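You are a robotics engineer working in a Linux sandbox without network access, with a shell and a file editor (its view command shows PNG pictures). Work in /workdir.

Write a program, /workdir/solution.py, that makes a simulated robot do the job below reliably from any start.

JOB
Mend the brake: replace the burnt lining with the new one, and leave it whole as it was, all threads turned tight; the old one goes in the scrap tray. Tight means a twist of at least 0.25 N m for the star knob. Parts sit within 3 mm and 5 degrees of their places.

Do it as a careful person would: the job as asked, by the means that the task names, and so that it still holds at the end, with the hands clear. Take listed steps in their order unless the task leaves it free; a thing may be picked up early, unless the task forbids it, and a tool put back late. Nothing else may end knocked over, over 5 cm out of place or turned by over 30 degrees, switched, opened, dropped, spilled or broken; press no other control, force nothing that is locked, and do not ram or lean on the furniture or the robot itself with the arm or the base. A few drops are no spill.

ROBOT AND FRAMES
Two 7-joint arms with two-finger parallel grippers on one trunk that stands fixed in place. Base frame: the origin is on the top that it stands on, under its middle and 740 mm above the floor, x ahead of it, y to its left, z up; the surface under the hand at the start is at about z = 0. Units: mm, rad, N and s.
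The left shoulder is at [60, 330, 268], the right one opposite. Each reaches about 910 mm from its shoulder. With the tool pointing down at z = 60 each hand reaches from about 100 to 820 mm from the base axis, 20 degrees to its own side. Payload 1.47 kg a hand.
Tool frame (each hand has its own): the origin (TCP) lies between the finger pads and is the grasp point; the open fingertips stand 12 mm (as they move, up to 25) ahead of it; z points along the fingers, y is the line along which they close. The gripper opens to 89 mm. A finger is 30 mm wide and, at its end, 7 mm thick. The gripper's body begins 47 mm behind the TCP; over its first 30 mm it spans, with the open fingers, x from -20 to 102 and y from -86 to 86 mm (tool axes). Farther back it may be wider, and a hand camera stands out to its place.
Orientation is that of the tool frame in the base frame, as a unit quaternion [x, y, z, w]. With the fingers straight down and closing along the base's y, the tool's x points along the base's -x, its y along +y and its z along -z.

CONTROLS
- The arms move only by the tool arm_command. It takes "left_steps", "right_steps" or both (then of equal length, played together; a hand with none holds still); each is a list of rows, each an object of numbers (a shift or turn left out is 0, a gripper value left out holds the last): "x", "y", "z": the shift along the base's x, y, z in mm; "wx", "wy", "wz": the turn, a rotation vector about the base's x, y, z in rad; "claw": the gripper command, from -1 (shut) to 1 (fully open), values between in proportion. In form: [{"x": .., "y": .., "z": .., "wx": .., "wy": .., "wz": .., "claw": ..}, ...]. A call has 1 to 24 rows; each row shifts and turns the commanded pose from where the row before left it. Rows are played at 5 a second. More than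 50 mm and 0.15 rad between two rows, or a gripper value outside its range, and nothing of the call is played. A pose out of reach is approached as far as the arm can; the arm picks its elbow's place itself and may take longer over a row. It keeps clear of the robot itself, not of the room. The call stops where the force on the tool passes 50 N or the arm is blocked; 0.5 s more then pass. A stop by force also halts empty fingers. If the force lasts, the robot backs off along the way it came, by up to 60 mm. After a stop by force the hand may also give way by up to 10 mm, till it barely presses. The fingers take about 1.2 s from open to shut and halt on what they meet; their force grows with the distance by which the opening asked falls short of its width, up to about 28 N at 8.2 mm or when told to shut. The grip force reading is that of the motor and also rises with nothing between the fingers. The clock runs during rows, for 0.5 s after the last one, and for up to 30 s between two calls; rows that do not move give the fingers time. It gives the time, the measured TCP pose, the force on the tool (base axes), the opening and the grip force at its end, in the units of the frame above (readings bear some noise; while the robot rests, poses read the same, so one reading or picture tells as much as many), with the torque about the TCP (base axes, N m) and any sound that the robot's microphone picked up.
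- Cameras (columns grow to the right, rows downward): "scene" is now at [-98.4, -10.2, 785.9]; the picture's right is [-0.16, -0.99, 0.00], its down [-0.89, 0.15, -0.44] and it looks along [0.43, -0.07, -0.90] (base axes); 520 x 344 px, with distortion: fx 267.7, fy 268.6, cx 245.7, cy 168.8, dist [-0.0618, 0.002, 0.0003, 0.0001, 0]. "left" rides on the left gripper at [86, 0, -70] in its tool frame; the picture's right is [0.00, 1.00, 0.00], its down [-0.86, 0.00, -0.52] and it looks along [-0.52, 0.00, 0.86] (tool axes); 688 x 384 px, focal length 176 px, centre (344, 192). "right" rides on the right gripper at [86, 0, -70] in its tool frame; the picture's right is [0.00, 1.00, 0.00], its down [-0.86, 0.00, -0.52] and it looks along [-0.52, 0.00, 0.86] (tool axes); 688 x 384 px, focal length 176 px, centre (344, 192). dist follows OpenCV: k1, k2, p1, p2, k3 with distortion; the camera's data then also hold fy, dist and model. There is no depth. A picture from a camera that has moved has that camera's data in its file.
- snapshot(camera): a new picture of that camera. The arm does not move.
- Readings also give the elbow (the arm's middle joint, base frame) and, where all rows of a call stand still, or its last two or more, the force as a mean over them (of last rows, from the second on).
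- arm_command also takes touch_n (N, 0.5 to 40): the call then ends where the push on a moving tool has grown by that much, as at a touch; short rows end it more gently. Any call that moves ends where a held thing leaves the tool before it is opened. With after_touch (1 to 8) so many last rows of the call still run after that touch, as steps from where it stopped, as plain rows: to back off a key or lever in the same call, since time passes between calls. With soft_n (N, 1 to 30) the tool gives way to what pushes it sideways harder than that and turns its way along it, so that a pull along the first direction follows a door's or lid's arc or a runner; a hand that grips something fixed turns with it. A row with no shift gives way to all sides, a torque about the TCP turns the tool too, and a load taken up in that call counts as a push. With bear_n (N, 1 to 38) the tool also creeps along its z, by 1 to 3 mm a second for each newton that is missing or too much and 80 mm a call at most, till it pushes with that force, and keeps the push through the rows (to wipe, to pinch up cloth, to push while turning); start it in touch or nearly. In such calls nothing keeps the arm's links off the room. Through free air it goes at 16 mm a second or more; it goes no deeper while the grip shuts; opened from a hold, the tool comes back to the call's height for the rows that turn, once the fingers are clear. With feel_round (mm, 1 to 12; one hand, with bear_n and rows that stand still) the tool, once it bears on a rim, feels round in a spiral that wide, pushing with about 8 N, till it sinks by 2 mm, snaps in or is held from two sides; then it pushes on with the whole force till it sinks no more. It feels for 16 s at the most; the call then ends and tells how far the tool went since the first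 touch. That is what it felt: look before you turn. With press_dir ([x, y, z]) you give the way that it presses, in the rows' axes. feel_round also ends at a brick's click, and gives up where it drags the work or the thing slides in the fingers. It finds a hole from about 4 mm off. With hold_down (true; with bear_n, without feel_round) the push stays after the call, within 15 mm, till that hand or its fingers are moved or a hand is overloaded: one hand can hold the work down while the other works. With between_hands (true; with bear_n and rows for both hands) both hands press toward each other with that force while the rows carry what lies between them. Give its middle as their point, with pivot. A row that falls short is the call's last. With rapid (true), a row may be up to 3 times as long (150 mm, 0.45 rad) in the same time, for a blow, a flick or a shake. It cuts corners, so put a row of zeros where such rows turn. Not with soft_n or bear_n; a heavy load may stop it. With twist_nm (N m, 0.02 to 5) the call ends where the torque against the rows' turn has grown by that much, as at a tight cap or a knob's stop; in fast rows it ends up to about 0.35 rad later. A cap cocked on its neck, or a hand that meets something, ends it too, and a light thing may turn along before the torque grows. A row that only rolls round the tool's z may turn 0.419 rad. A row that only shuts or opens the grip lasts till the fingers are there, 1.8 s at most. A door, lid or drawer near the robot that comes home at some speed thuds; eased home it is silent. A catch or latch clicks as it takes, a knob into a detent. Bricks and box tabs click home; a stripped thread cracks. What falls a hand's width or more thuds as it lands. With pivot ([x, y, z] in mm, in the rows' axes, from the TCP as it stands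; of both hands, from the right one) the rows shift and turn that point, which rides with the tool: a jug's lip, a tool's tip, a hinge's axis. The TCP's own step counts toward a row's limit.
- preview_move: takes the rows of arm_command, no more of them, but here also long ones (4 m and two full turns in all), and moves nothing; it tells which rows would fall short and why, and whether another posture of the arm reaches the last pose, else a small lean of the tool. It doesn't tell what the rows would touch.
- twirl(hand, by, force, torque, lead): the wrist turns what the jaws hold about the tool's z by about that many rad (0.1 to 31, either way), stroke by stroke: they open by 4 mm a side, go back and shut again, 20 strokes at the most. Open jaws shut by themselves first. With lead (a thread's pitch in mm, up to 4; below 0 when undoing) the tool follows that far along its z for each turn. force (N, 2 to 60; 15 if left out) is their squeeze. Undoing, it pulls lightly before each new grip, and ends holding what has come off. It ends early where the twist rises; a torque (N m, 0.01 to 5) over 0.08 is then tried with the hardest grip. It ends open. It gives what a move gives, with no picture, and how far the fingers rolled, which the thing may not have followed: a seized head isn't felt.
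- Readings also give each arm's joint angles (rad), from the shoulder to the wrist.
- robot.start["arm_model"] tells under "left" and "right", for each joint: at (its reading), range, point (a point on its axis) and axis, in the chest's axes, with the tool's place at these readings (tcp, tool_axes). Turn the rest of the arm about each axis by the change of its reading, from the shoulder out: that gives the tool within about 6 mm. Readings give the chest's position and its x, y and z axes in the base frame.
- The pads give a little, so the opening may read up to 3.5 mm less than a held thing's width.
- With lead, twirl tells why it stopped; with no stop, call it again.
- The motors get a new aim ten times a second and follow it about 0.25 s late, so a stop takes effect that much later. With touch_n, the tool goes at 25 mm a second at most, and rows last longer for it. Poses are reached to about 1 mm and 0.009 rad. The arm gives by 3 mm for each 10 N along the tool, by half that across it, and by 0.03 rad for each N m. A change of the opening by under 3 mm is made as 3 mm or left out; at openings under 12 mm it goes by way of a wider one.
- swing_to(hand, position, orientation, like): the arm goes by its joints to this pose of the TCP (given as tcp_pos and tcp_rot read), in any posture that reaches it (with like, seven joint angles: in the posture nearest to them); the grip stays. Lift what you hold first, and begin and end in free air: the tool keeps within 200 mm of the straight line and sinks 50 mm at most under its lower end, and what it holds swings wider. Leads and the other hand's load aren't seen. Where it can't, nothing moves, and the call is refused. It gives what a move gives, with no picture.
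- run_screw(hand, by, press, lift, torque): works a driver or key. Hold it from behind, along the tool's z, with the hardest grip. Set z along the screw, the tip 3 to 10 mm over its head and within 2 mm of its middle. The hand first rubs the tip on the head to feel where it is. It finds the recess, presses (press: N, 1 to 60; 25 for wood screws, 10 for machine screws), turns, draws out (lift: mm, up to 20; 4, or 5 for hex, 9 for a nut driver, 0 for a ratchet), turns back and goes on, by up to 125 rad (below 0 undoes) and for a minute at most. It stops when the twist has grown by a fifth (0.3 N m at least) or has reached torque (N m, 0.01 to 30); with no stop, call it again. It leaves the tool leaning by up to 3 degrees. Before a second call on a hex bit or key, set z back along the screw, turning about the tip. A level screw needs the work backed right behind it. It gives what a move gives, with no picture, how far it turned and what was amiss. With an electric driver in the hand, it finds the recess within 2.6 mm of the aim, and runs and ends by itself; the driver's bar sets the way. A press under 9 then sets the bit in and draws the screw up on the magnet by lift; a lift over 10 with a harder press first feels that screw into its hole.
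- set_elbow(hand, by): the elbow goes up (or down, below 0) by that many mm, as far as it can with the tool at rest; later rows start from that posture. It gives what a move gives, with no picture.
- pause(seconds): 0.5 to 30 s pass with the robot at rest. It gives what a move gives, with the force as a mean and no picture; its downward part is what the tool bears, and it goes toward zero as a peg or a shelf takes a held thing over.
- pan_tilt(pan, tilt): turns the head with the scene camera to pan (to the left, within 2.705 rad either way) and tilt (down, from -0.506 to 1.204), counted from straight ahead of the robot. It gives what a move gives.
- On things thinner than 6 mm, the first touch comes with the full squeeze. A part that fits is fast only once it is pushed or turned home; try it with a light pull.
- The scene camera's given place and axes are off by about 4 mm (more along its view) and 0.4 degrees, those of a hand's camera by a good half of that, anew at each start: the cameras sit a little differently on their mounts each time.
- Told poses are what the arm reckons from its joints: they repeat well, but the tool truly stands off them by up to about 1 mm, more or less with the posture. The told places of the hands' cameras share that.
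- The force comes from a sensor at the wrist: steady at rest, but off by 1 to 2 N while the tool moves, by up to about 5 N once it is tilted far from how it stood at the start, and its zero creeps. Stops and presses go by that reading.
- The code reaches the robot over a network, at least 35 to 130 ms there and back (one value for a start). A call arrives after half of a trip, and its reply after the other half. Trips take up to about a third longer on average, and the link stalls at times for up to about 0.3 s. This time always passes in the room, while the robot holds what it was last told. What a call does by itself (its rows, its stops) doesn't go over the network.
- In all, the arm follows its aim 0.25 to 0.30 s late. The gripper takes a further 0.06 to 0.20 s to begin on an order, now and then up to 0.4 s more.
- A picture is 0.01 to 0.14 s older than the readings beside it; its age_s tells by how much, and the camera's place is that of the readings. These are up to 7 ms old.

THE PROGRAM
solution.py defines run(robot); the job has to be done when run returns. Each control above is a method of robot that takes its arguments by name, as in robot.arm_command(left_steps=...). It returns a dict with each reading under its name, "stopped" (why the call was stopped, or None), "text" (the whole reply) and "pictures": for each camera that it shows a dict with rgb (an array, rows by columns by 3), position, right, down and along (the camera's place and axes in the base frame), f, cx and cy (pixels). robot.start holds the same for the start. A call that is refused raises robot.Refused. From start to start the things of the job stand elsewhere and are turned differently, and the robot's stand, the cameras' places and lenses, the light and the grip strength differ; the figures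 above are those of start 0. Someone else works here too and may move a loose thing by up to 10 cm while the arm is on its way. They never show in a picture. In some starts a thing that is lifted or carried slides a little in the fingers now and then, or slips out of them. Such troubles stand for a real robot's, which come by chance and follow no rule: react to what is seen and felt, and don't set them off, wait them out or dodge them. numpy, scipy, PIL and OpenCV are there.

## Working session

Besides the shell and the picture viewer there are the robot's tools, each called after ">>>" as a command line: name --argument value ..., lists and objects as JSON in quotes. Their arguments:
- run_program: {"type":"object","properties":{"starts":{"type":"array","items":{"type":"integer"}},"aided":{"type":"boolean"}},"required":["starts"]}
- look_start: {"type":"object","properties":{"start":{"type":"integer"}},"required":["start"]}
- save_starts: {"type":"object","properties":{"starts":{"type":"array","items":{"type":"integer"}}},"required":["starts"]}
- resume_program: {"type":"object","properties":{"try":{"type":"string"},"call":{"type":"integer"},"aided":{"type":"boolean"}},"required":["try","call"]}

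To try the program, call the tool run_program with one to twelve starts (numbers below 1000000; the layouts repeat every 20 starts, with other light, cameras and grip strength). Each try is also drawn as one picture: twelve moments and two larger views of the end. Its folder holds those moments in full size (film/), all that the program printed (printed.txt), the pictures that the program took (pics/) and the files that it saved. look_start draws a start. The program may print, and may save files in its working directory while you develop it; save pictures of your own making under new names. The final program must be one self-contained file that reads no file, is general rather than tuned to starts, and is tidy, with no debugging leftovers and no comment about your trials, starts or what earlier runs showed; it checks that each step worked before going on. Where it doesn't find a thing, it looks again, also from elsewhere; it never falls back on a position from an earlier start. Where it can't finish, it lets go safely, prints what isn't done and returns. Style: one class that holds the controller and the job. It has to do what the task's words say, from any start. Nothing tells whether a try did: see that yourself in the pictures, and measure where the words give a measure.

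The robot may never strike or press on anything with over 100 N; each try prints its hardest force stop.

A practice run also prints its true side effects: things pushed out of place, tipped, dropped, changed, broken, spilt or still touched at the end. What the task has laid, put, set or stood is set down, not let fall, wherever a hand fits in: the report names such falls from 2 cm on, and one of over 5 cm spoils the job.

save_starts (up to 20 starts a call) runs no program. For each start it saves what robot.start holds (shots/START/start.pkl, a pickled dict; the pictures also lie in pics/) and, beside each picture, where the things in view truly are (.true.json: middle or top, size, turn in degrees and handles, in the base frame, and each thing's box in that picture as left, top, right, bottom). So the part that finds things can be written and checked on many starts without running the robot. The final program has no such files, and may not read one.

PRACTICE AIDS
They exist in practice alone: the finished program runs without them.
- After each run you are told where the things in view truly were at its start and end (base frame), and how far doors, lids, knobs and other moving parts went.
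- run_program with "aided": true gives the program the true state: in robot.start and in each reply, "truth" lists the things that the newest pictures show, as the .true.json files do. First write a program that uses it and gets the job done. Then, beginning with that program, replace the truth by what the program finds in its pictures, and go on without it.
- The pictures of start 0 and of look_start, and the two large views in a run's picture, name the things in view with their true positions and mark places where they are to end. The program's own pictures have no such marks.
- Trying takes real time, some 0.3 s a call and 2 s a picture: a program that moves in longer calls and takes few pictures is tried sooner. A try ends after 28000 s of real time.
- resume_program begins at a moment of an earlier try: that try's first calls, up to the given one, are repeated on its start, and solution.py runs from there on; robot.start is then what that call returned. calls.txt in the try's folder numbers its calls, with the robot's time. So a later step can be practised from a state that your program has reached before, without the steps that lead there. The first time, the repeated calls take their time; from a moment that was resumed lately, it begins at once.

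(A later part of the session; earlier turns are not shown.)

```bash
cd /workdir && cat dev.py tmp/x1.py && cat tmp/st.py | cut -c1-300 && cat resume.py ed.py
```

```text
# ================================================================ development only
import pickle, traceback, time
np.set_printoptions(suppress=True, precision=2, linewidth=200)
TRUE = {"upper lining": "lining", "new lining": "lining"}

def true_pose(truth, thing, near):
    c = [t for t in truth or [] if t['name'] == TRUE.get(thing.name, thing.name) and 'centre' in t]
    if not c: return None
    t = min(c, key=lambda t: norm(np.array(t['centre']) - near))
    a = np.radians(t['yaw'] + 90)
    xy = np.array(t['centre'][:2]) - 11.5 * thing.forked * np.array([np.cos(a), np.sin(a)])
    return upright(*xy, np.mean(t['foot_top_z']) - t['size'][2] / 2, a), t['tilt']

class Dev(BrakeMender):
    count = 0
    truth = None
    SAVE = True
    def look(self):
        reply = self.robot.snapshot(camera="left")
        self.truth = reply.get('truth')
        p = Picture(reply["pictures"]["left"], self.mount, [(hand_in_view(self.gap), self.tool)])
        Dev.count += 1
        p.index = Dev.count
        if self.SAVE:
            pickle.dump(dict(pic=reply["pictures"]["left"], truth=self.truth, mount=self.mount, gap=self.gap, tool=self.tool,
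                             held=self.held and self.held.name, grip=self.grip, clock=self.reading['clock'], poses={t.name: t.pose for t in self.things}), open(f'p{Dev.count:03d}.pkl', 'wb'))
        return p
    def log(self, *a):
        print(f"{self.reading['clock']:6.1f}", *a)
    def note(self, what, thing, pictures, pose, quality):
        if what == 'sighting' and quality < 0.35: return
        text = f"  {what} {thing.name} {[p.index for p in pictures]} q={quality:.2f} s={100 * getattr(fitted, 'size', 0):.1f}"
        if pose is not None:
            text += f" {np.round(pose[:3, 3], 1)} yaw {np.degrees(yaw_of(pose)):.1f} tilt {np.degrees(tilt_of(pose)):.1f}"
            t = true_pose(self.truth if pictures else self.reading.get('truth'), thing, pose[:3, 3])
            if t: text += f" | err {np.round(pose[:3, 3] - t[0][:3, 3], 1)} {np.degrees(wrap(yaw_of(pose) - yaw_of(t[0]), thing.period or 1e-9)):.1f} tilt {t[1]}"
        if not pictures and pose is not None:
            text += f" F {self.reading['left_wrist_force']} T {self.reading['left_wrist_torque']}"
        self.log(text)
    def play(self, poses, gap=None, **options):
        stopped = super().play(poses, gap, **options)
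        if stopped: self.log('    stop:', stopped[11:18] + stopped[30:60], self.tool[:3, 3], 'F', self.reading['left_wrist_force'], 'T', self.reading['left_wrist_torque'])
        if 'sound' in self.reading['text']: self.log('    SOUND', [l for l in self.reading['text'].split('\n') if 'sound' in l])
        return stopped
    def choose(self, options, part):
        tool = super().choose(options, part)
        yaw, lean = yaw_and_lean(tool)
        self.log(f"  choose {part.name} {tool[:3, 3]} yaw {np.degrees(yaw):.0f} lean {np.degrees(norm(lean)):.0f} wrist {wrist_angle(tool):.2f} j {np.round(self.reading['left_joint angles'][:3], 1)}")
        return tool

def traced(name):
    def method(self, *a, **k):
        self.log(name.upper(), *[x.name for x in a if isinstance(x, Thing)])
        return getattr(BrakeMender, name)(self, *a, **k)
    return method
for name in ('search', 'take', 'park', 'scrap', 'thread_on', 'screw_on', 'unwind', 'take_stock'):
    if hasattr(BrakeMender, name): setattr(Dev, name, traced(name))

def run(robot):
    d = Dev(robot); t0 = time.process_time()
    try:
        d.mend()
    except Exception:
        print(traceback.format_exc())
    cv2.imwrite('clutter.png', (Relief(d.clutter, d.bodies()).widened[0] * 2).clip(0, 255).astype(np.uint8)[::-1, ::-1])
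    print('mount', d.mount[:3, 3], np.degrees(turn_of(d.mount)), 'pictures', Dev.count, 'cpu', round(time.process_time() - t0))
def run(robot):
    d = restore(robot)
    for part in d.disc, d.upper, d.spring:
        d.bring(part, d.thread_on, d.is_seated)
    d.bring(d.knob, d.screw_on, d.is_tight)
    d.travel(LOOKOUTS[0])


def restore(robot):
    d = Dev(robot)
    d.mount = np.array([[0.99999, -0.00167, 0.00322, 0.32987], [0.00165, 0.99999, 0.00375, -2.06921], [-0.00323, -0.00374, 0.99999, -4.21682], [0.0, 0.0, 0.0, 1.0]])
    poses = {'brake': [[0.99998, 0.00551, -0.00053, 309.49508], [-0.00551, 0.99998, 8e-05, 49.17658], [0.00053, -7e-05, 1.0, -0.01293], [0.0, 0.0, 0.0, 1.0]], 'scrap tray': [[0.51915, -0.85469, -0.00035, 267.36301], [0.85469, 0.51915, 0.00036, -129.28426], [-0.00013, -0.00049, 1.0, -0.03221], [0.0, 
    for t in d.things:
        t.pose = None if poses[t.name] is None else np.array(poses[t.name])
        if t.name == None: d.held, d.grip = t, np.array([[0.86724, -0.49789, -0.00234, 2.25892], [-0.49789, -0.86724, 0.00173, 0.92809], [-0.00289, -0.00033, -1.0, 24.922], [0.0, 0.0, 0.0, 1.0]])
    d.clutter[300:] = 270
    return d

"""usage: resume.py RUN PIC  -> prints a restore(d) function with that picture's state"""
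import sys,glob,pickle,numpy as np
d=pickle.load(open(glob.glob(f'/workdir/runs/{sys.argv[1]}*')[0]+f'/p{int(sys.argv[2]):03d}.pkl','rb'))
L=lambda a: None if a is None else np.round(a,5).tolist()
print(f'''

def restore(robot):
    d = Dev(robot)
    d.mount = np.array({L(d['mount'])})
    poses = {({n:L(T) for n,T in d['poses'].items()})}
    for t in d.things:
        t.pose = None if poses[t.name] is None else np.array(poses[t.name])
        if t.name == {d['held']!r}: d.held, d.grip = t, np.array({L(d['grip'])})
    d.clutter[300:] = 270
    return d
''')
class Ed:
    def __init__(s,f): s.f=f; s.s=open(f).read()
    def rep(s,a,b,n=1):
        assert a in s.s, a
        s.s=s.s.replace(a,b) if n==0 else s.s.replace(a,b,n); return s
    def fn(s,name,new,indent='    '):
        import re
        m=re.search(r'^(%s@\w+\n)?%sdef %s\(' % (indent,indent,name), s.s, re.M); assert m,name
        body=s.s.index('def '+name,m.start())
        e=re.search(r'\n\n+(?=%s(def |@|# -----)|\S)' % indent, s.s[body:])
        end=body+e.start() if e else len(s.s.rstrip('\n'))
        s.s=s.s[:m.start()]+new.strip('\n')+s.s[end:]; return s
    def save(s): open(s.f,'w').write(s.s)
```

```bash
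cd /workdir && sed -n 275,325p src/f_job.py
```

```text
        for lookouts in [], LOOKOUTS[:3], LOOKOUTS[3:]:
            pictures = self.look_from(lookouts) or pictures
            for attitudes, places in (thing.stances, TABLE), (thing.tumbles, near):
                if any(inspect(thing, pose) for pose in self.sightings(thing, pictures, attitudes, places)):
                    return
        raise Hopeless(f"the {thing.name} is nowhere to be seen")

    def take_stock(self, part):
        """Look again at the part in work and at all that lies near the hand, and find what is not where it was."""
        here = self.tool[:3, 3]
        pictures = self.views_of(here)

        def gone(thing):
            if thing is not part and (self.on_stud(thing.pose) or norm(thing.pose[:2, 3] - here[:2]) > 150):
                return False
            face = apply(thing.pose, thing.face)
            clear = [picture for picture in pictures if thing is part or picture.sees(face, self.bodies(thing)).mean() > 0.8]
            return bool(clear) and not self.confirm(thing, clear, thing.pose, least=0.45)

        missing = [thing for thing in self.things[1:] if thing is not self.held and (thing.pose is None or gone(thing))]
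        for thing in missing:
            thing.pose = None
        for thing in missing:
            by_brake = thing is part and norm(here[:2] - self.brake.pose[:2, 3]) < 120
            if not (by_brake and self.confirm(thing, pictures, self.seat_of(thing))):
                self.search(thing, pictures, self.inspect)

    def survey(self):
        """Find the things of the job, and mark as tall all else that is not bare table."""
        pictures = self.look_from(LOOKOUTS[:3])
        self.search(self.brake, pictures, self.calibrate)
        for picture in pictures:
            picture.pose = picture.told @ self.mount
        self.search(self.tray, pictures, self.inspect)
        self.search(self.new, pictures, self.inspect)
        places = Relief.places()
        bare = np.any([picture.coloured(WOOD, places) for picture in pictures], axis=0)
        for thing in self.things:
            bare |= np.linalg.norm(places - thing.pose[:3, 3], axis=1) < thing.width / 2 + 25
        bare |= np.linalg.norm(places[:, :2] - SHOULDER, axis=1) < 150
        other = cv2.morphologyEx((~bare).reshape(Relief.SHAPE).astype(np.uint8), cv2.MORPH_OPEN, np.ones((9, 9)))
        self.clutter = 270 * other.astype(np.float32)

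    def gauge(self, part, picture):
        """Measure how the held part sits in the fingers: at the depth at which it was taken, unless it has slid."""
        axes, others = self.tool[:3, :3], self.bodies(part)
        guess = best_match(part, [picture], headings(part, part.pose, 0.18, 0.03), level_shifts(1, 0.5), others)
        pose, quality = fitted(part, [picture], guess, (1, 1, 0.02, 0.001, 0.001, 0.3), others, axes)
        self.note("gauge", part, [picture], pose, quality)
        guesses = [moved(guess, turn=tilt * axes[:, 1]) for guess in headings(part, guess, 0.1) for tilt in span(0.48, 0.08)]
        guess = best_match(part, [picture], guesses, grid(span(7, 1), [0], span(9, 1)) @ axes.T, others)
```

```bash
cd /workdir && cat src/a_geom.py src/b_picture.py
```

```text
from functools import cached_property

import cv2
import numpy as np
from scipy import ndimage
from scipy.spatial import cKDTree
from scipy.spatial.transform import Rotation

UP = np.array([0.0, 0.0, 1.0])


# ---------------------------------------------------------------- poses (4 x 4, mm and rad)

def rigid(shift=(0, 0, 0), turn=(0, 0, 0)):
    pose = np.eye(4)
    pose[:3, :3] = cv2.Rodrigues(np.array(turn, float))[0]
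    pose[:3, 3] = shift
    return pose


def upright(x, y, z=0.0, yaw=0.0):
    return rigid((x, y, z), (0, 0, yaw))


def pointing_down(x, y, z, yaw=0.0, pitch=0.0):
    """Tool pose with the fingers down. At yaw 0 the hand camera is on the robot's side; pitch raises it."""
    return upright(x, y, z, yaw) @ rigid(turn=(0, np.pi + pitch, 0))


def moved(pose, shift=(0, 0, 0), turn=(0, 0, 0)):
    """The pose shifted, and turned about its own origin, in base axes."""
    result = rigid(turn=turn) @ pose
    result[:3, 3] = pose[:3, 3] + shift
    return result


def raised(pose, by):
    return moved(pose, by * UP)


def inverse(pose):
    return np.linalg.inv(pose)


def apply(pose, points):
    return np.asarray(points, float) @ pose[:3, :3].T + pose[:3, 3]


def turn_of(pose):
    return Rotation.from_matrix(pose[:3, :3]).as_rotvec()


def difference(target, pose):
    """Shift and turn, in base axes, that take pose to target."""
    return target[:3, 3] - pose[:3, 3], turn_of(target @ inverse(pose))


def wrap(angle, period=2 * np.pi):
    return (angle + period / 2) % period - period / 2


def yaw_of(pose):
    """Heading of a part's x axis."""
    return np.arctan2(pose[1, 0], pose[0, 0])


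def yaw_and_lean(tool):
    """A tool's orientation as a yaw from pointing down, followed by a lean about a level axis."""
    lean = unit(np.cross(-UP, tool[:3, 2])) * np.arccos(np.clip(-tool[2, 2], -1, 1))
    level = rigid(turn=-lean) @ tool
    return np.arctan2(-level[0, 1], level[1, 1]), lean


def tilt_of(pose):
    return np.arccos(np.clip(pose[2, 2], -1, 1))


def unit(vectors):
    return vectors / np.maximum(np.linalg.norm(vectors, axis=-1, keepdims=True), 1e-9)


def norm(vector):
    return float(np.linalg.norm(vector))


def grid(*axes):
    """All combinations of the values given for each coordinate, one to a row."""
    return np.stack(np.meshgrid(*axes, indexing="ij"), -1).reshape(-1, len(axes)).astype(float)


def span(reach, step):
    count = int(round(reach / step))
    return step * np.arange(-count, count + 1)


# ---------------------------------------------------------------- shapes

def circle(radius, x=0.0, y=0.0, lobes=0, depth=0.0, count=None):
    angle = np.linspace(0, 2 * np.pi, count or int(np.clip(4 * radius, 24, 100)), endpoint=False)
    reach = radius - depth * (1 - np.cos(lobes * angle)) / 2
    return np.c_[x + reach * np.cos(angle), y + reach * np.sin(angle)]


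def box(x0, x1, y0, y1):
    return np.array([[x0, y0], [x1, y0], [x1, y1], [x0, y1]], float)


class Solid:
    """A prism along z with rounded edges; outline and hole are star-shaped polygons."""

    def __init__(self, outline, z0, z1, hole=None, bevel=0.4, hole_bevel=0.05, weight=1.0):
        self.z0, self.z1, self.weight = z0, z1, weight
        self.outline, self.hole = outline, hole
        self.middle = outline.mean(0)
        self.radius = np.linalg.norm(outline - self.middle, axis=1).max()
        self.outer = self._polar(outline)
        self.inner = None if hole is None else self._polar(hole)
        rims = self._rims(outline, bevel)
        if hole is not None:
            rims += self._rims(hole[::-1], hole_bevel)[:2]
        self.edges = np.concatenate(rims)

    def _polar(self, polygon):
        share = np.linspace(0, 1, 1 + 160 // len(polygon), endpoint=False)[None, :, None]
        points = polygon[:, None] * (1 - share) + np.roll(polygon, -1, 0)[:, None] * share
        points = points.reshape(-1, 2) - self.middle
        return np.interp(np.linspace(-np.pi, np.pi, 361), np.arctan2(points[:, 1], points[:, 0]),
                         np.linalg.norm(points, axis=1), period=2 * np.pi)

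    def _rims(self, polygon, bevel):
        """Edge samples as rows: centre of the rounding, the two faces' normals, bevel, weight."""
        sides = np.roll(polygon, -1, 0) - polygon
        lengths = np.linalg.norm(sides, axis=1)
        normals = np.c_[sides[:, 1], -sides[:, 0], np.zeros(len(sides))] / lengths[:, None]
        counts = np.maximum(1, (lengths / 1.9).astype(int))
        side = np.repeat(np.arange(len(sides)), counts)
        share = np.concatenate([(np.arange(n) + 0.5) / n for n in counts])
        points = polygon[side] + sides[side] * share[:, None]

        def rows(places, first, second):
            first, second = np.broadcast_arrays(first, second, places)[:2]
            return np.c_[places - bevel * (first + second), first, second,
                         np.tile([bevel, self.weight], (len(places), 1))]

        rims = [rows(np.c_[points, np.full(len(points), z)], normals[side], face)
                for z, face in ((self.z1, UP), (self.z0, -UP))]
        if len(polygon) == 4:
            heights = np.arange(self.z0 + 1, self.z1 - 0.9, 2.0)
            rims += [rows(np.c_[np.tile(corner, (len(heights), 1)), heights], normals[i - 1], normals[i])
                     for i, corner in enumerate(polygon)]
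        return rims

    def flanks(self, eye):
        """Edge samples along the two outlines of a round solid, as seen from eye."""
        heights = np.arange(self.z0 + 1.5, self.z1 - 1.4, 2.0)
        sight = eye[:2] - self.middle
        if len(self.outline) == 4 or np.ptp(self.outer) > 0.3 or not len(heights) or norm(sight) < 1.2 * self.radius:
            return np.zeros((0, 11))
        front = np.r_[unit(sight), 0]
        centres = np.c_[np.tile(self.middle, (len(heights), 1)), heights]
        return np.concatenate([
            np.c_[centres, np.tile(np.r_[unit(across + 3 * front), unit(across - 3 * front), self.radius, self.weight],
                                   (len(heights), 1))]
            for across in (np.cross(UP, front), np.cross(front, UP))])

    def holds(self, points, skin=0.0):
        """Whether points lie within the outline, and not in the hole, by more than skin."""
        flat = points[..., :2] - self.middle
        sector = np.rint(np.degrees(np.arctan2(flat[..., 1], flat[..., 0])) + 180).astype(int)
        reach = np.hypot(flat[..., 0], flat[..., 1])
        inside = reach < self.outer[sector] - skin
        return inside if self.inner is None else inside & (reach > self.inner[sector] + skin)

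    def hides(self, points, eye, skin=0.5):
        """Whether the solid lies between each point and the eye."""
        rays = eye - points
        rise = np.where(np.abs(rays[:, 2]) < 1e-6, 1e-6, rays[:, 2])
        slab = np.sort([(self.z0 + skin - points[:, 2]) / rise, (self.z1 - skin - points[:, 2]) / rise], axis=0)
        flat, run = points[:, :2] - self.middle, np.maximum((rays[:, :2] ** 2).sum(1), 1e-9)
        nearest = -(flat * rays[:, :2]).sum(1) / run
        half = np.sqrt(np.maximum(nearest ** 2 - ((flat ** 2).sum(1) - self.radius ** 2) / run, 0))
        first = np.maximum(np.maximum(slab[0], nearest - half), 0)
        last = np.minimum(np.minimum(slab[1], nearest + half), 1)
        hidden = last > first
        if hidden.any():
            along = np.linspace(first[hidden], last[hidden], 14)[..., None]
            hidden[hidden] = self.holds(points[hidden] + along * rays[hidden], skin).any(0)
        return hidden


def hidden_by(bodies, points, eye):
    """Which points are hidden from eye by bodies, given as (solids, pose)."""
    hidden = np.zeros(len(points), bool)
    for solids, pose in bodies:
        back = inverse(pose)
        own_points, own_eye = apply(back, points), apply(back, eye)
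        for solid in solids:
            hidden |= solid.hides(own_points, own_eye)
    return hidden


def visible_edges(solids, pose, eye, others=()):
    """Points, tangents and weights of the edges that eye sees, in the body's own frame."""
    own_eye = apply(inverse(pose), eye)
    shown = [solid for solid in solids if solid.weight]
    rows = np.concatenate([solid.edges for solid in shown] + [solid.flanks(own_eye) for solid in shown])
    centre, first, second, bevel, weight = rows[:, :3], rows[:, 3:6], rows[:, 6:9], rows[:, 9:10], rows[:, 10]
    sight = unit(own_eye - centre)
    facing = np.stack([(first * sight).sum(1), (second * sight).sum(1)])
    outline = facing.min(0) < 0.15
    tangent, between = unit(np.cross(first, second)), unit(first + second)
    grazing = unit(np.cross(tangent, sight))
    grazing *= np.sign((grazing * between).sum(1))[:, None]
    points = centre + bevel * np.where(outline[:, None], grazing, between)
    keep = facing.max(0) > 0.05
    weight = np.where(outline | (bevel[:, 0] < 0.1), weight, 0.3 * weight)
    points, tangent, weight = points[keep], tangent[keep], weight[keep]
    seen = ~hidden_by([(solids, pose), *others], apply(pose, points), eye)
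    return points[seen], tangent[seen], weight[seen]


# ---------------------------------------------------------------- pictures

class Picture:
    """One camera picture, with the camera's pose and whatever of the robot blocks its view."""

    def __init__(self, data, mount=np.eye(4), blockers=()):
        self.rgb = np.asarray(data["rgb"], np.float32)
        self.told = np.eye(4)
        axes = np.c_[data["right"], data["down"], data["along"]]
        self.told[:3, :3], self.told[:3, 3] = Rotation.from_matrix(axes).as_matrix(), data["position"]
        self.pose = self.told @ mount
        self.focal = np.array([data["f"], data.get("fy", data["f"])])
        self.centre = np.array([data["cx"], data["cy"]]) - 0.5
        self.dist = np.array(data.get("dist", np.zeros(5)), float)
        self.blockers = list(blockers)
        self.smooth = cv2.GaussianBlur(self.rgb, (0, 0), 0.6)
        self.contrast = np.median(self.rgb) / 14

    @property
    def eye(self):
        return self.pose[:3, 3]

    def project(self, points, pose=None):
        pose = self.pose if pose is None else pose
        own = (np.asarray(points, float) - pose[:3, 3]) @ pose[:3, :3]
        flat = own[..., :2] / np.maximum(own[..., 2:], 1e-3)
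        if self.dist.any():
            k1, k2, p1, p2, k3 = self.dist
            x, y = flat[..., 0], flat[..., 1]
            square = np.minimum(x * x + y * y, 3.0)
            radial = 1 + square * (k1 + square * (k2 + square * k3))
            flat = np.stack([x * radial + 2 * p1 * x * y + p2 * (square + 2 * x * x),
                             y * radial + p1 * (square + 2 * y * y) + 2 * p2 * x * y], -1)
        return flat * self.focal + self.centre

    def within(self, pixels, margin=2):
        return ((pixels > margin) & (pixels < np.array(self.rgb.shape[1::-1]) - 1 - margin)).all(-1)

    def colours(self, pixels):
        pixels = np.clip(pixels, -10, 2000).astype(np.float32)
        return cv2.remap(self.smooth, pixels[..., 0], pixels[..., 1], cv2.INTER_LINEAR,
                         borderMode=cv2.BORDER_REPLICATE)

    def sees(self, points, others=()):
        ahead = (points - self.eye) @ self.pose[:3, 2] > 10
        return ahead & self.within(self.project(points)) & ~hidden_by([*self.blockers, *others], points, self.eye)

    @cached_property
    def tints(self):
        """Each pixel's red, blue (both against green) and brightness, as logarithms against the table's."""
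        table = grid(np.arange(140, 460, 12), np.arange(-300, 330, 12), [0])
        logs = np.log(self.smooth + 4)
        logs = logs - np.median(self.sample(logs, self.project(table[self.sees(table)])), axis=0)
        return np.dstack([logs[..., 0] - logs[..., 1], logs[..., 2] - logs[..., 1], logs.mean(2)])

    @staticmethod
    def sample(image, pixels):
        place = np.rint(np.clip(pixels, 0, np.array(image.shape[1::-1]) - 1)).astype(int)
        return image[place[..., 1], place[..., 0]]

    def coloured(self, colour, points):
        pixels = self.project(points)
        tints = self.sample(self.tints, pixels)
        return ((tints > colour[0]) & (tints < colour[1])).all(-1) & self.within(pixels)

    @cached_property
    def edge_maps(self):
        """How clearly (0 to 1) an edge passes near each pixel, for eight directions of its normal."""
        across, down = (cv2.Sobel(self.smooth, cv2.CV_32F, *order) / (8 * self.contrast) for order in ((1, 0), (0, 1)))
        slopes = [np.linalg.norm(across * np.cos(angle) + down * np.sin(angle), axis=2)
                  for angle in np.arange(8, dtype=np.float32) * np.float32(np.pi / 8)]
        clear = [np.maximum(slopes[i] - 1.3 * slopes[(i + 4) % 8], 0) for i in range(8)]
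        return np.dstack([cv2.GaussianBlur(each / (each + 1.0), (0, 0), 0.7) for each in clear])

    def edge_scores(self, points, tangents, shifts):
        """How clearly each edge point shows, with all of them moved by each of the shifts."""
        places = points + shifts[:, None]
        pixels = self.project(places)
        run = self.project(places + tangents) - pixels
        direction = np.rint(np.arctan2(run[..., 0], -run[..., 1]) * 8 / np.pi).astype(int) % 8
        place = np.rint(np.clip(pixels, 0, np.array(self.rgb.shape[1::-1]) - 1)).astype(int)
        return self.edge_maps[place[..., 1], place[..., 0], direction]

    def outline(self, solids, pose, others=()):
        """Visible edge points of a body with their pixels, their normals in the picture and their weights."""
        points, tangents, weights = visible_edges(solids, pose, self.eye, [*self.blockers, *others])
        pixels = self.project(apply(pose, points))
        run = self.project(apply(pose, points + tangents)) - pixels
        normals = unit(run[:, ::-1] * [1, -1])
        weights = weights * np.minimum(1, 1.5 * np.linalg.norm(run, axis=1))
        depths = np.linalg.norm(apply(pose, points) - self.eye, axis=1)
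        first, second = cKDTree(pixels).query_pairs(2.5, output_type="ndarray").T
        crowded = ((np.abs((normals[first] * normals[second]).sum(1)) > 0.85)
                   & (np.abs(depths[first] - depths[second]) > 3))
        weights[np.where(depths[first] > depths[second], first, second)[crowded]] *= 0.1
        keep = self.within(pixels, 4)
        return points[keep], pixels[keep], normals[keep], weights[keep]

    def edge_profiles(self, pixels, normals, reach):
        """Edge strength along each normal, in quarter pixels from -reach to reach."""
        offsets = np.arange(-reach - 0.5, reach + 0.51, 0.25)
        line = pixels[:, None] + offsets[None, :, None] * normals[:, None]
        side = (normals[:, ::-1] * [1, -1])[:, None]
        colours = sum(self.colours(line + k * side) for k in (-0.8, 0, 0.8)) / 3
        return offsets[2:-2], np.linalg.norm(colours[:, 4:] - colours[:, :-4], axis=2) / self.contrast

    def find_edges(self, pixels, normals, spread):
        """Offset along each normal to the likeliest edge, and how clear that edge is (0 to 1)."""
        offsets, strength = self.edge_profiles(pixels, normals, np.ceil(2 * spread + 0.5))
        strength = ndimage.gaussian_filter1d(strength, 1.0, axis=1)
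        before, middle, after = strength[:, :-2], strength[:, 1:-1], strength[:, 2:]
        merit = np.sqrt(middle) * np.exp(-0.5 * (offsets[1:-1] / spread) ** 2) * ((middle >= before) & (middle > after))
        pick = np.arange(len(pixels)), merit.argmax(1)
        bend = np.minimum(before[pick] - 2 * middle[pick] + after[pick], -1e-6)
        fine = np.clip(0.5 * (before[pick] - after[pick]) / bend, -0.5, 0.5)
        clear = np.where(merit[pick] > 0, middle[pick] ** 2 / (middle[pick] ** 2 + 2.5 ** 2), 0)
        return offsets[1:-1][pick[1]] + 0.25 * fine, clear


def fit_edges(sights, layout, slack, spreads=(3, 2, 1.5, 1, 0.8, 0.8)):
    """Least-squares fit of edge models to pictures.

    sights: (picture, solids, others) for each body in each picture. layout(values) gives each
    sight's camera pose and body pose; slack is how far each value is expected to lie from zero.
    Returns the values and the share of the edges that were found in their place.
    """
    slack = np.asarray(slack, float)
    values, share = np.zeros(len(slack)), 0.0
    for spread in spreads:
        matches = []
        for (picture, solids, others), (camera, pose) in zip(sights, layout(values)):
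            picture.pose = camera
            points, pixels, normals, weights = picture.outline(solids, pose, others)
            offsets, clear = picture.find_edges(pixels, normals, spread) if len(points) else (weights, weights)
            matches.append((picture, points, pixels + offsets[:, None] * normals, normals, weights, clear))
        weights, clear = (np.concatenate([match[i] for match in matches]) for i in (4, 5))
        if len(weights) < 20:
            return values, 0.0

        def misses(trial):
            return np.concatenate([((picture.project(apply(pose, points), camera) - found) * normals).sum(1)
                                   for (picture, points, found, normals, _, _), (camera, pose)
                                   in zip(matches, layout(trial))])

        miss = misses(values)
        slopes = np.stack([(misses(values + 1e-3 * step) - miss) / 1e-3 for step in np.diag(slack)], 1)
        change = np.zeros(len(slack))
        for _ in range(6):
            rest = miss + slopes @ change
            trust = weights * clear / (1 + (rest / (0.45 * spread)) ** 2) ** 2
            change = -np.linalg.solve(slopes.T @ (trust[:, None] * slopes) + np.eye(len(slack)),
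                                      slopes.T @ (trust * miss) + values / slack)
        values = values + change * slack
        share = (weights * (clear > 0.2) * (np.abs(miss + slopes @ change) < 0.7)).sum() / weights.sum()
    return values, share
```

```bash
cd /workdir && cat src/c_things.py src/d_find.py; sed -n 205,225p runs/017*/calls.txt | cut -c1-200
```

```text
# ---------------------------------------------------------------- the things of the job

STUD_TOP = 117.0
SHAFT_TOP = 70.8
PITCH = 1.5

# Colours as lower and upper bounds of Picture.tints.
ORANGE = (0.03, -1.6, -1.3), (0.7, 0.1, 0.7)
YELLOW = (-0.3, -4.0, -1.2), (0.2, -0.1, 0.9)
STEEL = (-0.5, 0.08, -0.6), (0.08, 0.8, 1.2)
BLACK = (-0.5, 0.02, -3.5), (0.2, 0.8, -0.35)
GLOSSY_BLACK = (-0.5, 0.08, -3.5), (0.08, 0.8, 0.5)
BLUE = (-1.5, 0.3, -1.5), (-0.15, 2.0, 0.8)
RED = (0.35, -2.0, -1.5), (3.0, 0.6, 0.7)
WOOD = (-0.13, -0.4, -1.0), (0.2, 0.22, 0.7)


class Thing:
    """A thing's shape and colour, and its pose once it has been seen.

    face: points on its top that show its colour. period: the turn about z after which it looks
    the same. band: the heights between which the fingers take it. seat: its height on the brake.
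    """

    def __init__(self, name, solids, face, colour, period, band=None, seat=None):
        self.name, self.solids, self.face, self.colour = name, solids, face, colour
        self.period, self.band, self.seat = period, band, seat
        self.width = 2 * max(solid.radius for solid in solids)
        self.height = max(solid.z1 for solid in solids)
        self.is_part, self.forked = band is not None, period > np.pi
        self.rim = np.concatenate([np.c_[circle(solid.radius, count=12), np.full(12, z)] for solid in solids
                                   for z in (solid.z0, solid.z1) if solid.hole is not None] or [np.zeros((1, 3))])
        self.stances = [upright(0, 0, 0, yaw) for yaw in (np.arange(0, period, 0.13) if self.width > 100 else [0])]
        self.tumbles = [rigid(turn=tilt * np.array([np.cos(way), np.sin(way), 0]))
                        for tilt in np.linspace(0, np.pi, 14)[1:7 if period > 1 else None] if band
                        for way in np.arange(0, 2 * np.pi, 0.25 / max(np.sin(tilt), 0.01))]
        self.pose = None


def ring(radius, z):
    return np.c_[circle(radius, count=20), np.full(20, z)]


def brake_base():
    bolts = [Solid(circle(5.55, x, y, count=6), 12.7, 15.3, bevel=0.3) for x in (-33, 48.4) for y in (-48.35, 48.35)]
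    solids = [Solid(box(-42.3, 58.5, -58.55, 58.55), 0, 12.7, bevel=1.5), *bolts,
              Solid(circle(28), 12.7, 36, weight=0), Solid(circle(24.9), 36, 40, bevel=0.8),
              Solid(box(-7.67, 7.67, -7.67, 7.67), 40, SHAFT_TOP), Solid(circle(4.8), SHAFT_TOP, STUD_TOP - 0.7, bevel=1.2),
              Solid(circle(4.1, 41.6), 12.7, 74, bevel=1.2)]
    face = grid((-25, -5, 15, 35), (-52, -40, 40, 52), [12.7])
    return Thing("brake", solids, face, BLUE, 2 * np.pi)


def lining(name, colour, seat):
    fork = [box(24, 36.95, -10, 10), box(36.95, 49.2, 4.67, 10), box(36.95, 49.2, -10, -4.67)]
    solids = [Solid(circle(26), 0, 11, circle(12.5), 1.35, 0.8), *(Solid(piece, 4.1, 6.9, bevel=0.3) for piece in fork)]
    return Thing(name, solids, ring(19, 11), colour, 2 * np.pi, (0, 11), seat)


def brake_disc():
    solids = [Solid(circle(25), 0, 13, box(-8.2, 8.2, -8.2, 8.2), 0.95)]
    return Thing("brake disc", solids, ring(18, 13), STEEL, np.pi / 2, (0, 13), 51)


def spring_plate():
    solids = [Solid(circle(24), 0, 8, circle(6.35), 0.55), Solid(circle(13), 8, 28.6, circle(6.35), weight=0),
              Solid(circle(15.3), 28.6, 32, circle(6.35))]
    return Thing("spring plate", solids, ring(20, 8), YELLOW, 0, (0, 8), 75)


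def star_knob():
    solids = [Solid(circle(23, lobes=7, depth=1.87, count=84), 9, 24, circle(5.6), 1.45),
              Solid(circle(12), 0, 9, circle(5.6))]
    return Thing("star knob", solids, ring(14, 24), GLOSSY_BLACK, 2 * np.pi / 7, (9, 24), 107)


def scrap_tray():
    def rounded(radius):
        corners = circle(radius, count=24)
        return corners + 54 * np.sign(corners + 1e-6 * corners[:, ::-1] * [-1, 1])

    solids = [Solid(rounded(11), 0, 25, rounded(8), 1.0), Solid(rounded(8), 0, 4, weight=0)]
    return Thing("scrap tray", solids, grid(span(52, 26), span(52, 26), [12]), RED, np.pi / 2)


# ---------------------------------------------------------------- the hand

FULL_GAP = 89.0


def fingertip(gap):
    """How far the fingertips stand ahead of the TCP."""
    return np.interp(gap, [0, 16, 28, 38, 46, 52, 56, 64, 75, 89], [24.4, 25.5, 25.3, 24.6, 23.8, 22.7, 22, 20.3, 17.5, 12.4])


def hand_in_view(gap):
    """What of the hand may block its own camera's view."""
    solids = [Solid(box(-20, 35, -50, 50), -110, -46)]
    for side in (-1, 1):
        solids += [Solid(box(-17, 17, *sorted([side * (gap / 2 + 0.3), side * (gap / 2 + 15)])), -47, fingertip(gap) + 2),
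                   Solid(box(-19, 19, *sorted([side * (gap / 2 + 10), side * 90])), -60, fingertip(gap) - 30)]
    return solids


def hand_points(width, gap):
    """Points on the hand as it shuts from gap on a thing of that width."""
    def block(*ranges):
        return grid(*(np.linspace(low, high, 1 + int(np.ceil((high - low) / 10))) for low, high in ranges))

    tip, side = fingertip(width), gap / 2
    half = np.concatenate([block((-15, 15), (width / 2 + 1, side + 8), (tip, tip)),
                           block((-15, 15), (side, side + 13), (-20, tip - 10)),
                           *(block((-9, 9), (side + 15 + out, side + 15 + out), (-14 - 1.2 * out, -14 - 1.2 * out))
                             for out in range(0, 33, 8)),
                           block((-21, 21), (0, 54), (-44, -44)), block((68, 103), (0, 16), (-50, -50)),
                           block((105, 105), (0, 16), (-100, -60)), block((-60, -60), (0, 22), (-130, -75)),
                           block((-50, -50), (0, 40), (-260, -140)), block((50, 50), (0, 40), (-260, -140))])
    return np.concatenate([half, half * [1, -1, 1]])


# ---------------------------------------------------------------- finding things

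def thinned(arrays, count):
    pick = np.linspace(0, len(arrays[0]) - 1, min(count, len(arrays[0]))).astype(int)
    return [array[pick] for array in arrays]


def likely_poses(thing, pictures, attitudes, places, relief, count=4):
    """Where the pictures may show the thing, at rest in one of the attitudes, the likeliest first."""
    shares = np.array([picture.sees(places + 10 * UP) / np.linalg.norm(places - picture.eye, axis=1) ** 2
                       for picture in pictures])
    shares /= shares.sum(0) + 1 / 700 ** 2
    best, poses = np.zeros(len(places)), np.zeros((len(places), 4, 4))
    for attitude in attitudes:
        rests = places + relief.rest(places, apply(attitude, thing.rim))[:, None] * UP
        merit = sum(share * np.mean([picture.coloured(thing.colour, rests + point)
                                     for point in apply(attitude, thing.face[::2])], axis=0)
                    for picture, share in zip(pictures, shares))
        tried = np.flatnonzero(merit > 0.35)
        edges = 0
        for picture, share in zip(pictures, shares):
            points, tangents = thinned(visible_edges(thing.solids, attitude, 1e5 * UP)[:2], 70)
            edges += share[tried] * picture.edge_scores(apply(attitude, points), apply(attitude, tangents),
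                                                        rests[tried]).mean(1)
        scores = np.minimum(merit[tried], 0.7) * edges
        better = tried[scores > best[tried]]
        best[tried] = np.maximum(best[tried], scores)
        poses[better] = attitude
        poses[better, :3, 3] = rests[better]
    found = []
    while len(found) < count and best.max() > 0.06:
        found.append(poses[best.argmax()])
        best[np.linalg.norm(places - places[best.argmax()], axis=1) < 0.6 * thing.width] = 0
    return found


def best_match(thing, pictures, guesses, shifts, others):
    """Of the guessed poses, each moved by each of the shifts, the one whose edges show best."""
    scores = np.zeros((len(guesses), len(shifts)))
    for row, guess in zip(scores, guesses):
        total = 1.0
        for picture in pictures:
            points, tangents, weights = thinned(visible_edges(thing.solids, guess, picture.eye,
                                                              [*picture.blockers, *others]), 150)
            row += picture.edge_scores(apply(guess, points), tangents @ guess[:3, :3].T, shifts) @ weights
            total += weights.sum()
        row /= total
    guess, shift = np.unravel_index(scores.argmax(), scores.shape)
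    return moved(guesses[guess], shifts[shift])


def headings(thing, pose, reach=np.pi, step=0.1):
    """The pose turned about its own z, by up to reach either way."""
    return [pose @ upright(0, 0, 0, turn) for turn in span(min(reach, thing.period / 2), step)]


def farther(pose, eye, share):
    """The pose moved away from the eye, so that a body there looks smaller by that share."""
    return moved(pose, share * (apply(pose, 8 * UP) - eye))


def fitted(thing, pictures, guess, slack, others, axes=np.eye(3)):
    """The pose near guess that fits the pictures, and how well (0 to 1) edges and colour agree with it.

    slack: how far it is expected to lie from guess, along and about the given axes. Light and blur
    change how large a thing looks, so its size is left a little free.
    """
    def pose_at(values):
        return moved(guess, axes @ values[:3], axes @ values[3:6])

    def layout(values):
        return [(picture.pose, farther(pose_at(values), picture.eye, values[6])) for picture in pictures]

    values, share = fit_edges([(picture, thing.solids, others) for picture in pictures], layout,
                              (*slack, 0.006 * thing.is_part + 1e-5), (2, 1.5, 1, 0.8, 0.8))
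    pose = pose_at(values)
    fitted.size = values[6]
    face = apply(pose, thing.face)
    coloured = np.concatenate([picture.coloured(thing.colour, face[picture.sees(face, [(thing.solids, pose), *others])])
                               for picture in pictures])
    return pose, share * min(1.0, (coloured.sum() + 1) / (0.5 * len(coloured) + 1))


def resting_pose(thing, pictures, guess, shifts, turn, others):
    """The pose that fits the pictures, from guess moved by one of the shifts and turned by up to turn, and how well."""
    guess = best_match(thing, pictures, headings(thing, guess, turn), shifts, others)
    guess = best_match(thing, pictures, headings(thing, guess, 0.12, 0.03), level_shifts(1, 0.5), others)
    leaning = np.sin(tilt_of(guess)) > 0.05
    return fitted(thing, pictures, guess, (3, 3, 3, 0.2, 0.2, 0.5) if leaning else (3, 3, 0.1, 0.003, 0.003, 0.5), others)


def level_shifts(reach, step=1.5):
    return grid(span(reach, step), span(reach, step), [0])


class Relief:
    """A map of how high things stand over the table."""

    CELL, CORNER, SHAPE = 2.0, np.array([-100.0, -600.0]), (450, 650)
    MARGINS = 2, 4, 6, 10, 14, 20

    def __init__(self, clutter, bodies):
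        heights = clutter.copy()
        for solids, pose in bodies:
            for solid in solids:
                rims = [apply(pose, np.c_[np.tile(rim, (2, 1)), np.repeat([solid.z0, solid.z1], len(rim))])
                        for rim in (solid.outline, solid.hole) if rim is not None]
                hulls = [cv2.convexHull(self.cells(rim)[:, ::-1].astype(np.int32)) for rim in rims]
                layer = cv2.fillPoly(np.zeros_like(heights), hulls, float(rims[0][:, 2].max()))
                heights = np.maximum(heights, layer)
        self.heights = heights
        self.widened = [cv2.dilate(heights, cv2.getStructuringElement(cv2.MORPH_ELLIPSE, (margin + 1, margin + 1)))
                        for margin in self.MARGINS]

    @classmethod
    def cells(cls, points):
        return np.clip(np.rint((points[..., :2] - cls.CORNER) / cls.CELL), 0, np.array(cls.SHAPE) - 1).astype(int)

    @classmethod
    def places(cls):
        return grid(*(low + cls.CELL * np.arange(count) for low, count in zip(cls.CORNER, cls.SHAPE)), [0])

    def rest(self, places, points):
        """How high the origin of a body with these points comes to lie when it is lowered at each place."""
        return np.max([self.heights[tuple(self.cells(places + point).T)] - point[2] for point in points], axis=0)

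    def room(self, points):
        """By how many mm points that come down from above pass all things; 0 where they meet one."""
        cells = tuple(self.cells(points).T)
        clear = [margin for margin, heights in zip(self.MARGINS, self.widened) if (points[:, 2] > heights[cells] + 1).all()]
        return max(clear, default=0)
205 402.5 s arm_command
206 405.6 s arm_command
207 405.7 s snapshot
208 406.6 s arm_command
209 407.4 s arm_command
210 408.2 s arm_command
211 411.6 s arm_command
212 412.7 s arm_command
213 413.7 s arm_command
214 413.8 s snapshot
215 414.0 s preview_move
216 417.7 s arm_command
217 417.7 s snapshot
218 418.6 s arm_command
219 421.8 s arm_command
220 423.7 s arm_command
221 424.9 s arm_command
222 424.9 s preview_move
223 429.3 s arm_command
224 429.4 s snapshot
225 430.3 s arm_command
```

>>> resume_program --try "017_start4" --call 214 --aided true

```text
start 4: the program crashed; ended at 1427 s after 480 calls; force stops 0; side effects: none; picture: runs/019_start4/film.png
truly, at the start (base frame, mm): lining middle [229.0, 134.0, 6.0], turned -50.0 degrees; brake disc middle [310.0, 50.0, 58.0], turned -90.0 degrees; lining middle [322.0, 50.0, 69.0], turned -90.0 degrees; spring plate middle [310.0, 50.0, 91.0], turned -90.0 degrees; star knob middle [310.0, 50.0, 119.0], turned -90.0 degrees; burnt lining middle [322.0, 50.0, 46.0], turned -90.0 degrees; scrap top [268.0, -128.0, 4.0], turned -121.0 degrees; brake leaflet middle [593.0, 32.0, 133.0], turned -101.0 degrees; scrap tray middle [268.0, -128.0, 13.0], turned -121.0 degrees
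truly, at the end (base frame, mm): lining middle [321.0, 50.0, 46.0], turned -91.0 degrees; brake disc middle [310.0, 50.0, 58.0], turned -2.0 degrees; lining middle [322.0, 50.0, 70.0], turned -90.0 degrees; spring plate middle [309.0, 50.0, 91.0], turned -60.0 degrees; star knob middle [310.0, 50.0, 122.0], turned -32.0 degrees; burnt lining middle [267.0, -129.0, 10.0], turned -121.0 degrees; scrap top [268.0, -128.0, 4.0], turned -121.0 degrees; scrap tray middle [268.0, -128.0, 13.0], turned -121.0 degrees; brake leaflet middle [593.0, 32.0, 133.0], turned -101.0 degrees
ol changed [309.5  49.5 147.8] F [-0.3, -0.2, 0.0] T [0.07, -0.03, 0.03]
1348.8   stroke star knob [] q=0.00 s=0.0 [309.6  49.5 114.9] yaw -97.4 tilt 0.4 | err [-0.4 -0.5 -0.1] -0.4 tilt 0 F [-0.3, -0.2, 0.0] T [0.07, -0.03, 0.03]
1354.9   stroke end star knob [] q=0.00 s=0.0 [310.1  49.9 113.7] yaw 5.8 tilt 0.7 | err [ 0.1 -0.1 -0.3] -1.2 tilt 0 F [3.6, 2.9, 3.8] T [0.34, -0.04, 0.05]
1361.4   stroke star knob [] q=0.00 s=0.0 [309.5  49.2 114.9] yaw 5.8 tilt 0.0 | err [-0.5 -0.8  0.9] -1.2 tilt 0 F [2.3, -0.2, -0.4] T [0.07, -0.32, 0.0]
1370.8   stroke end star knob [] q=0.00 s=0.0 [310.5  50.  113.7] yaw 108.8 tilt 0.3 | err [0.5 0.  0.7] -0.2 tilt 0 F [3.6, 3.3, 4.1] T [0.13, -0.07, 0.04]
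1377.2   stroke star knob [] q=0.00 s=0.0 [309.5  49.2 113.9] yaw 108.8 tilt 0.0 | err [-0.5 -0.8  0.9] -0.2 tilt 0 F [3.8, -2.2, -0.3] T [0.1, -0.28, -0.04]
1387.0   stroke end star knob [] q=0.00 s=0.0 [310.6  49.9 112.5] yaw -148.3 tilt 0.2 | err [ 0.6 -0.1  0.5] -0.3 tilt 0 F [4.7, 1.3, 4.2] T [0.17, -0.22, 0.04]
1393.9   stroke star knob [] q=0.00 s=0.0 [309.5  49.2 112.8] yaw -148.3 tilt 0.0 | err [-0.5 -0.8  0.8] -0.3 tilt 0 F [3.5, -1.8, -0.1] T [-0.05, -0.3, 0.04]
1399.6   stroke end star knob [] q=0.00 s=0.0 [310.4  50.  111.5] yaw -45.4 tilt 0.3 | err [0.4 0.  0.5] -0.4 tilt 0 F [5.2, 0.9, 2.6] T [0.14, -0.22, 0.03]
1406.1   stroke star knob [] q=0.00 s=0.0 [309.5  49.2 111.7] yaw -45.4 tilt 0.0 | err [-0.5 -0.8  0.7] -0.4 tilt 0 F [6.4, -2.2, -0.2] T [-0.05, -0.23, 0.03]
1414.8   stroke end star knob [] q=0.00 s=0.0 [310.5  49.8 110.8] yaw 57.6 tilt 0.5 | err [ 0.5 -0.2  0.8] -0.4 tilt 0 F [7.1, 3.5, 5.6] T [0.24, -0.19, 0.07]
1419.3     stop: l short [304.7  48.5 139.9] F [-0.3, -0.6, -0.2] T [0.1, -0.06, 0.02]
Trying again: the hand was held up at the star knob.
1419.3 TAKE_STOCK star knob
1426.8   confirm star knob [42, 43] q=0.86 s=0.0 [309.3  49.1 108.5] yaw 57.5 tilt 0.0 | err [-0.7 -0.9 -1.5] -0.5 tilt 0
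Traceback (most recent call last):
  File "solution.py", line 1342, in run
    d.bring(d.knob, d.screw_on, d.is_tight)
    ~~~~~~~^^^^^^^^^^^^^^^^^^^^^^^^^^^^^^^^
  File "solution.py", line 1236, in bring
    raise Hopeless(f"the {part.name} could not be put in its place")
<run_path>.Hopeless: the star knob could not be put in its place
```

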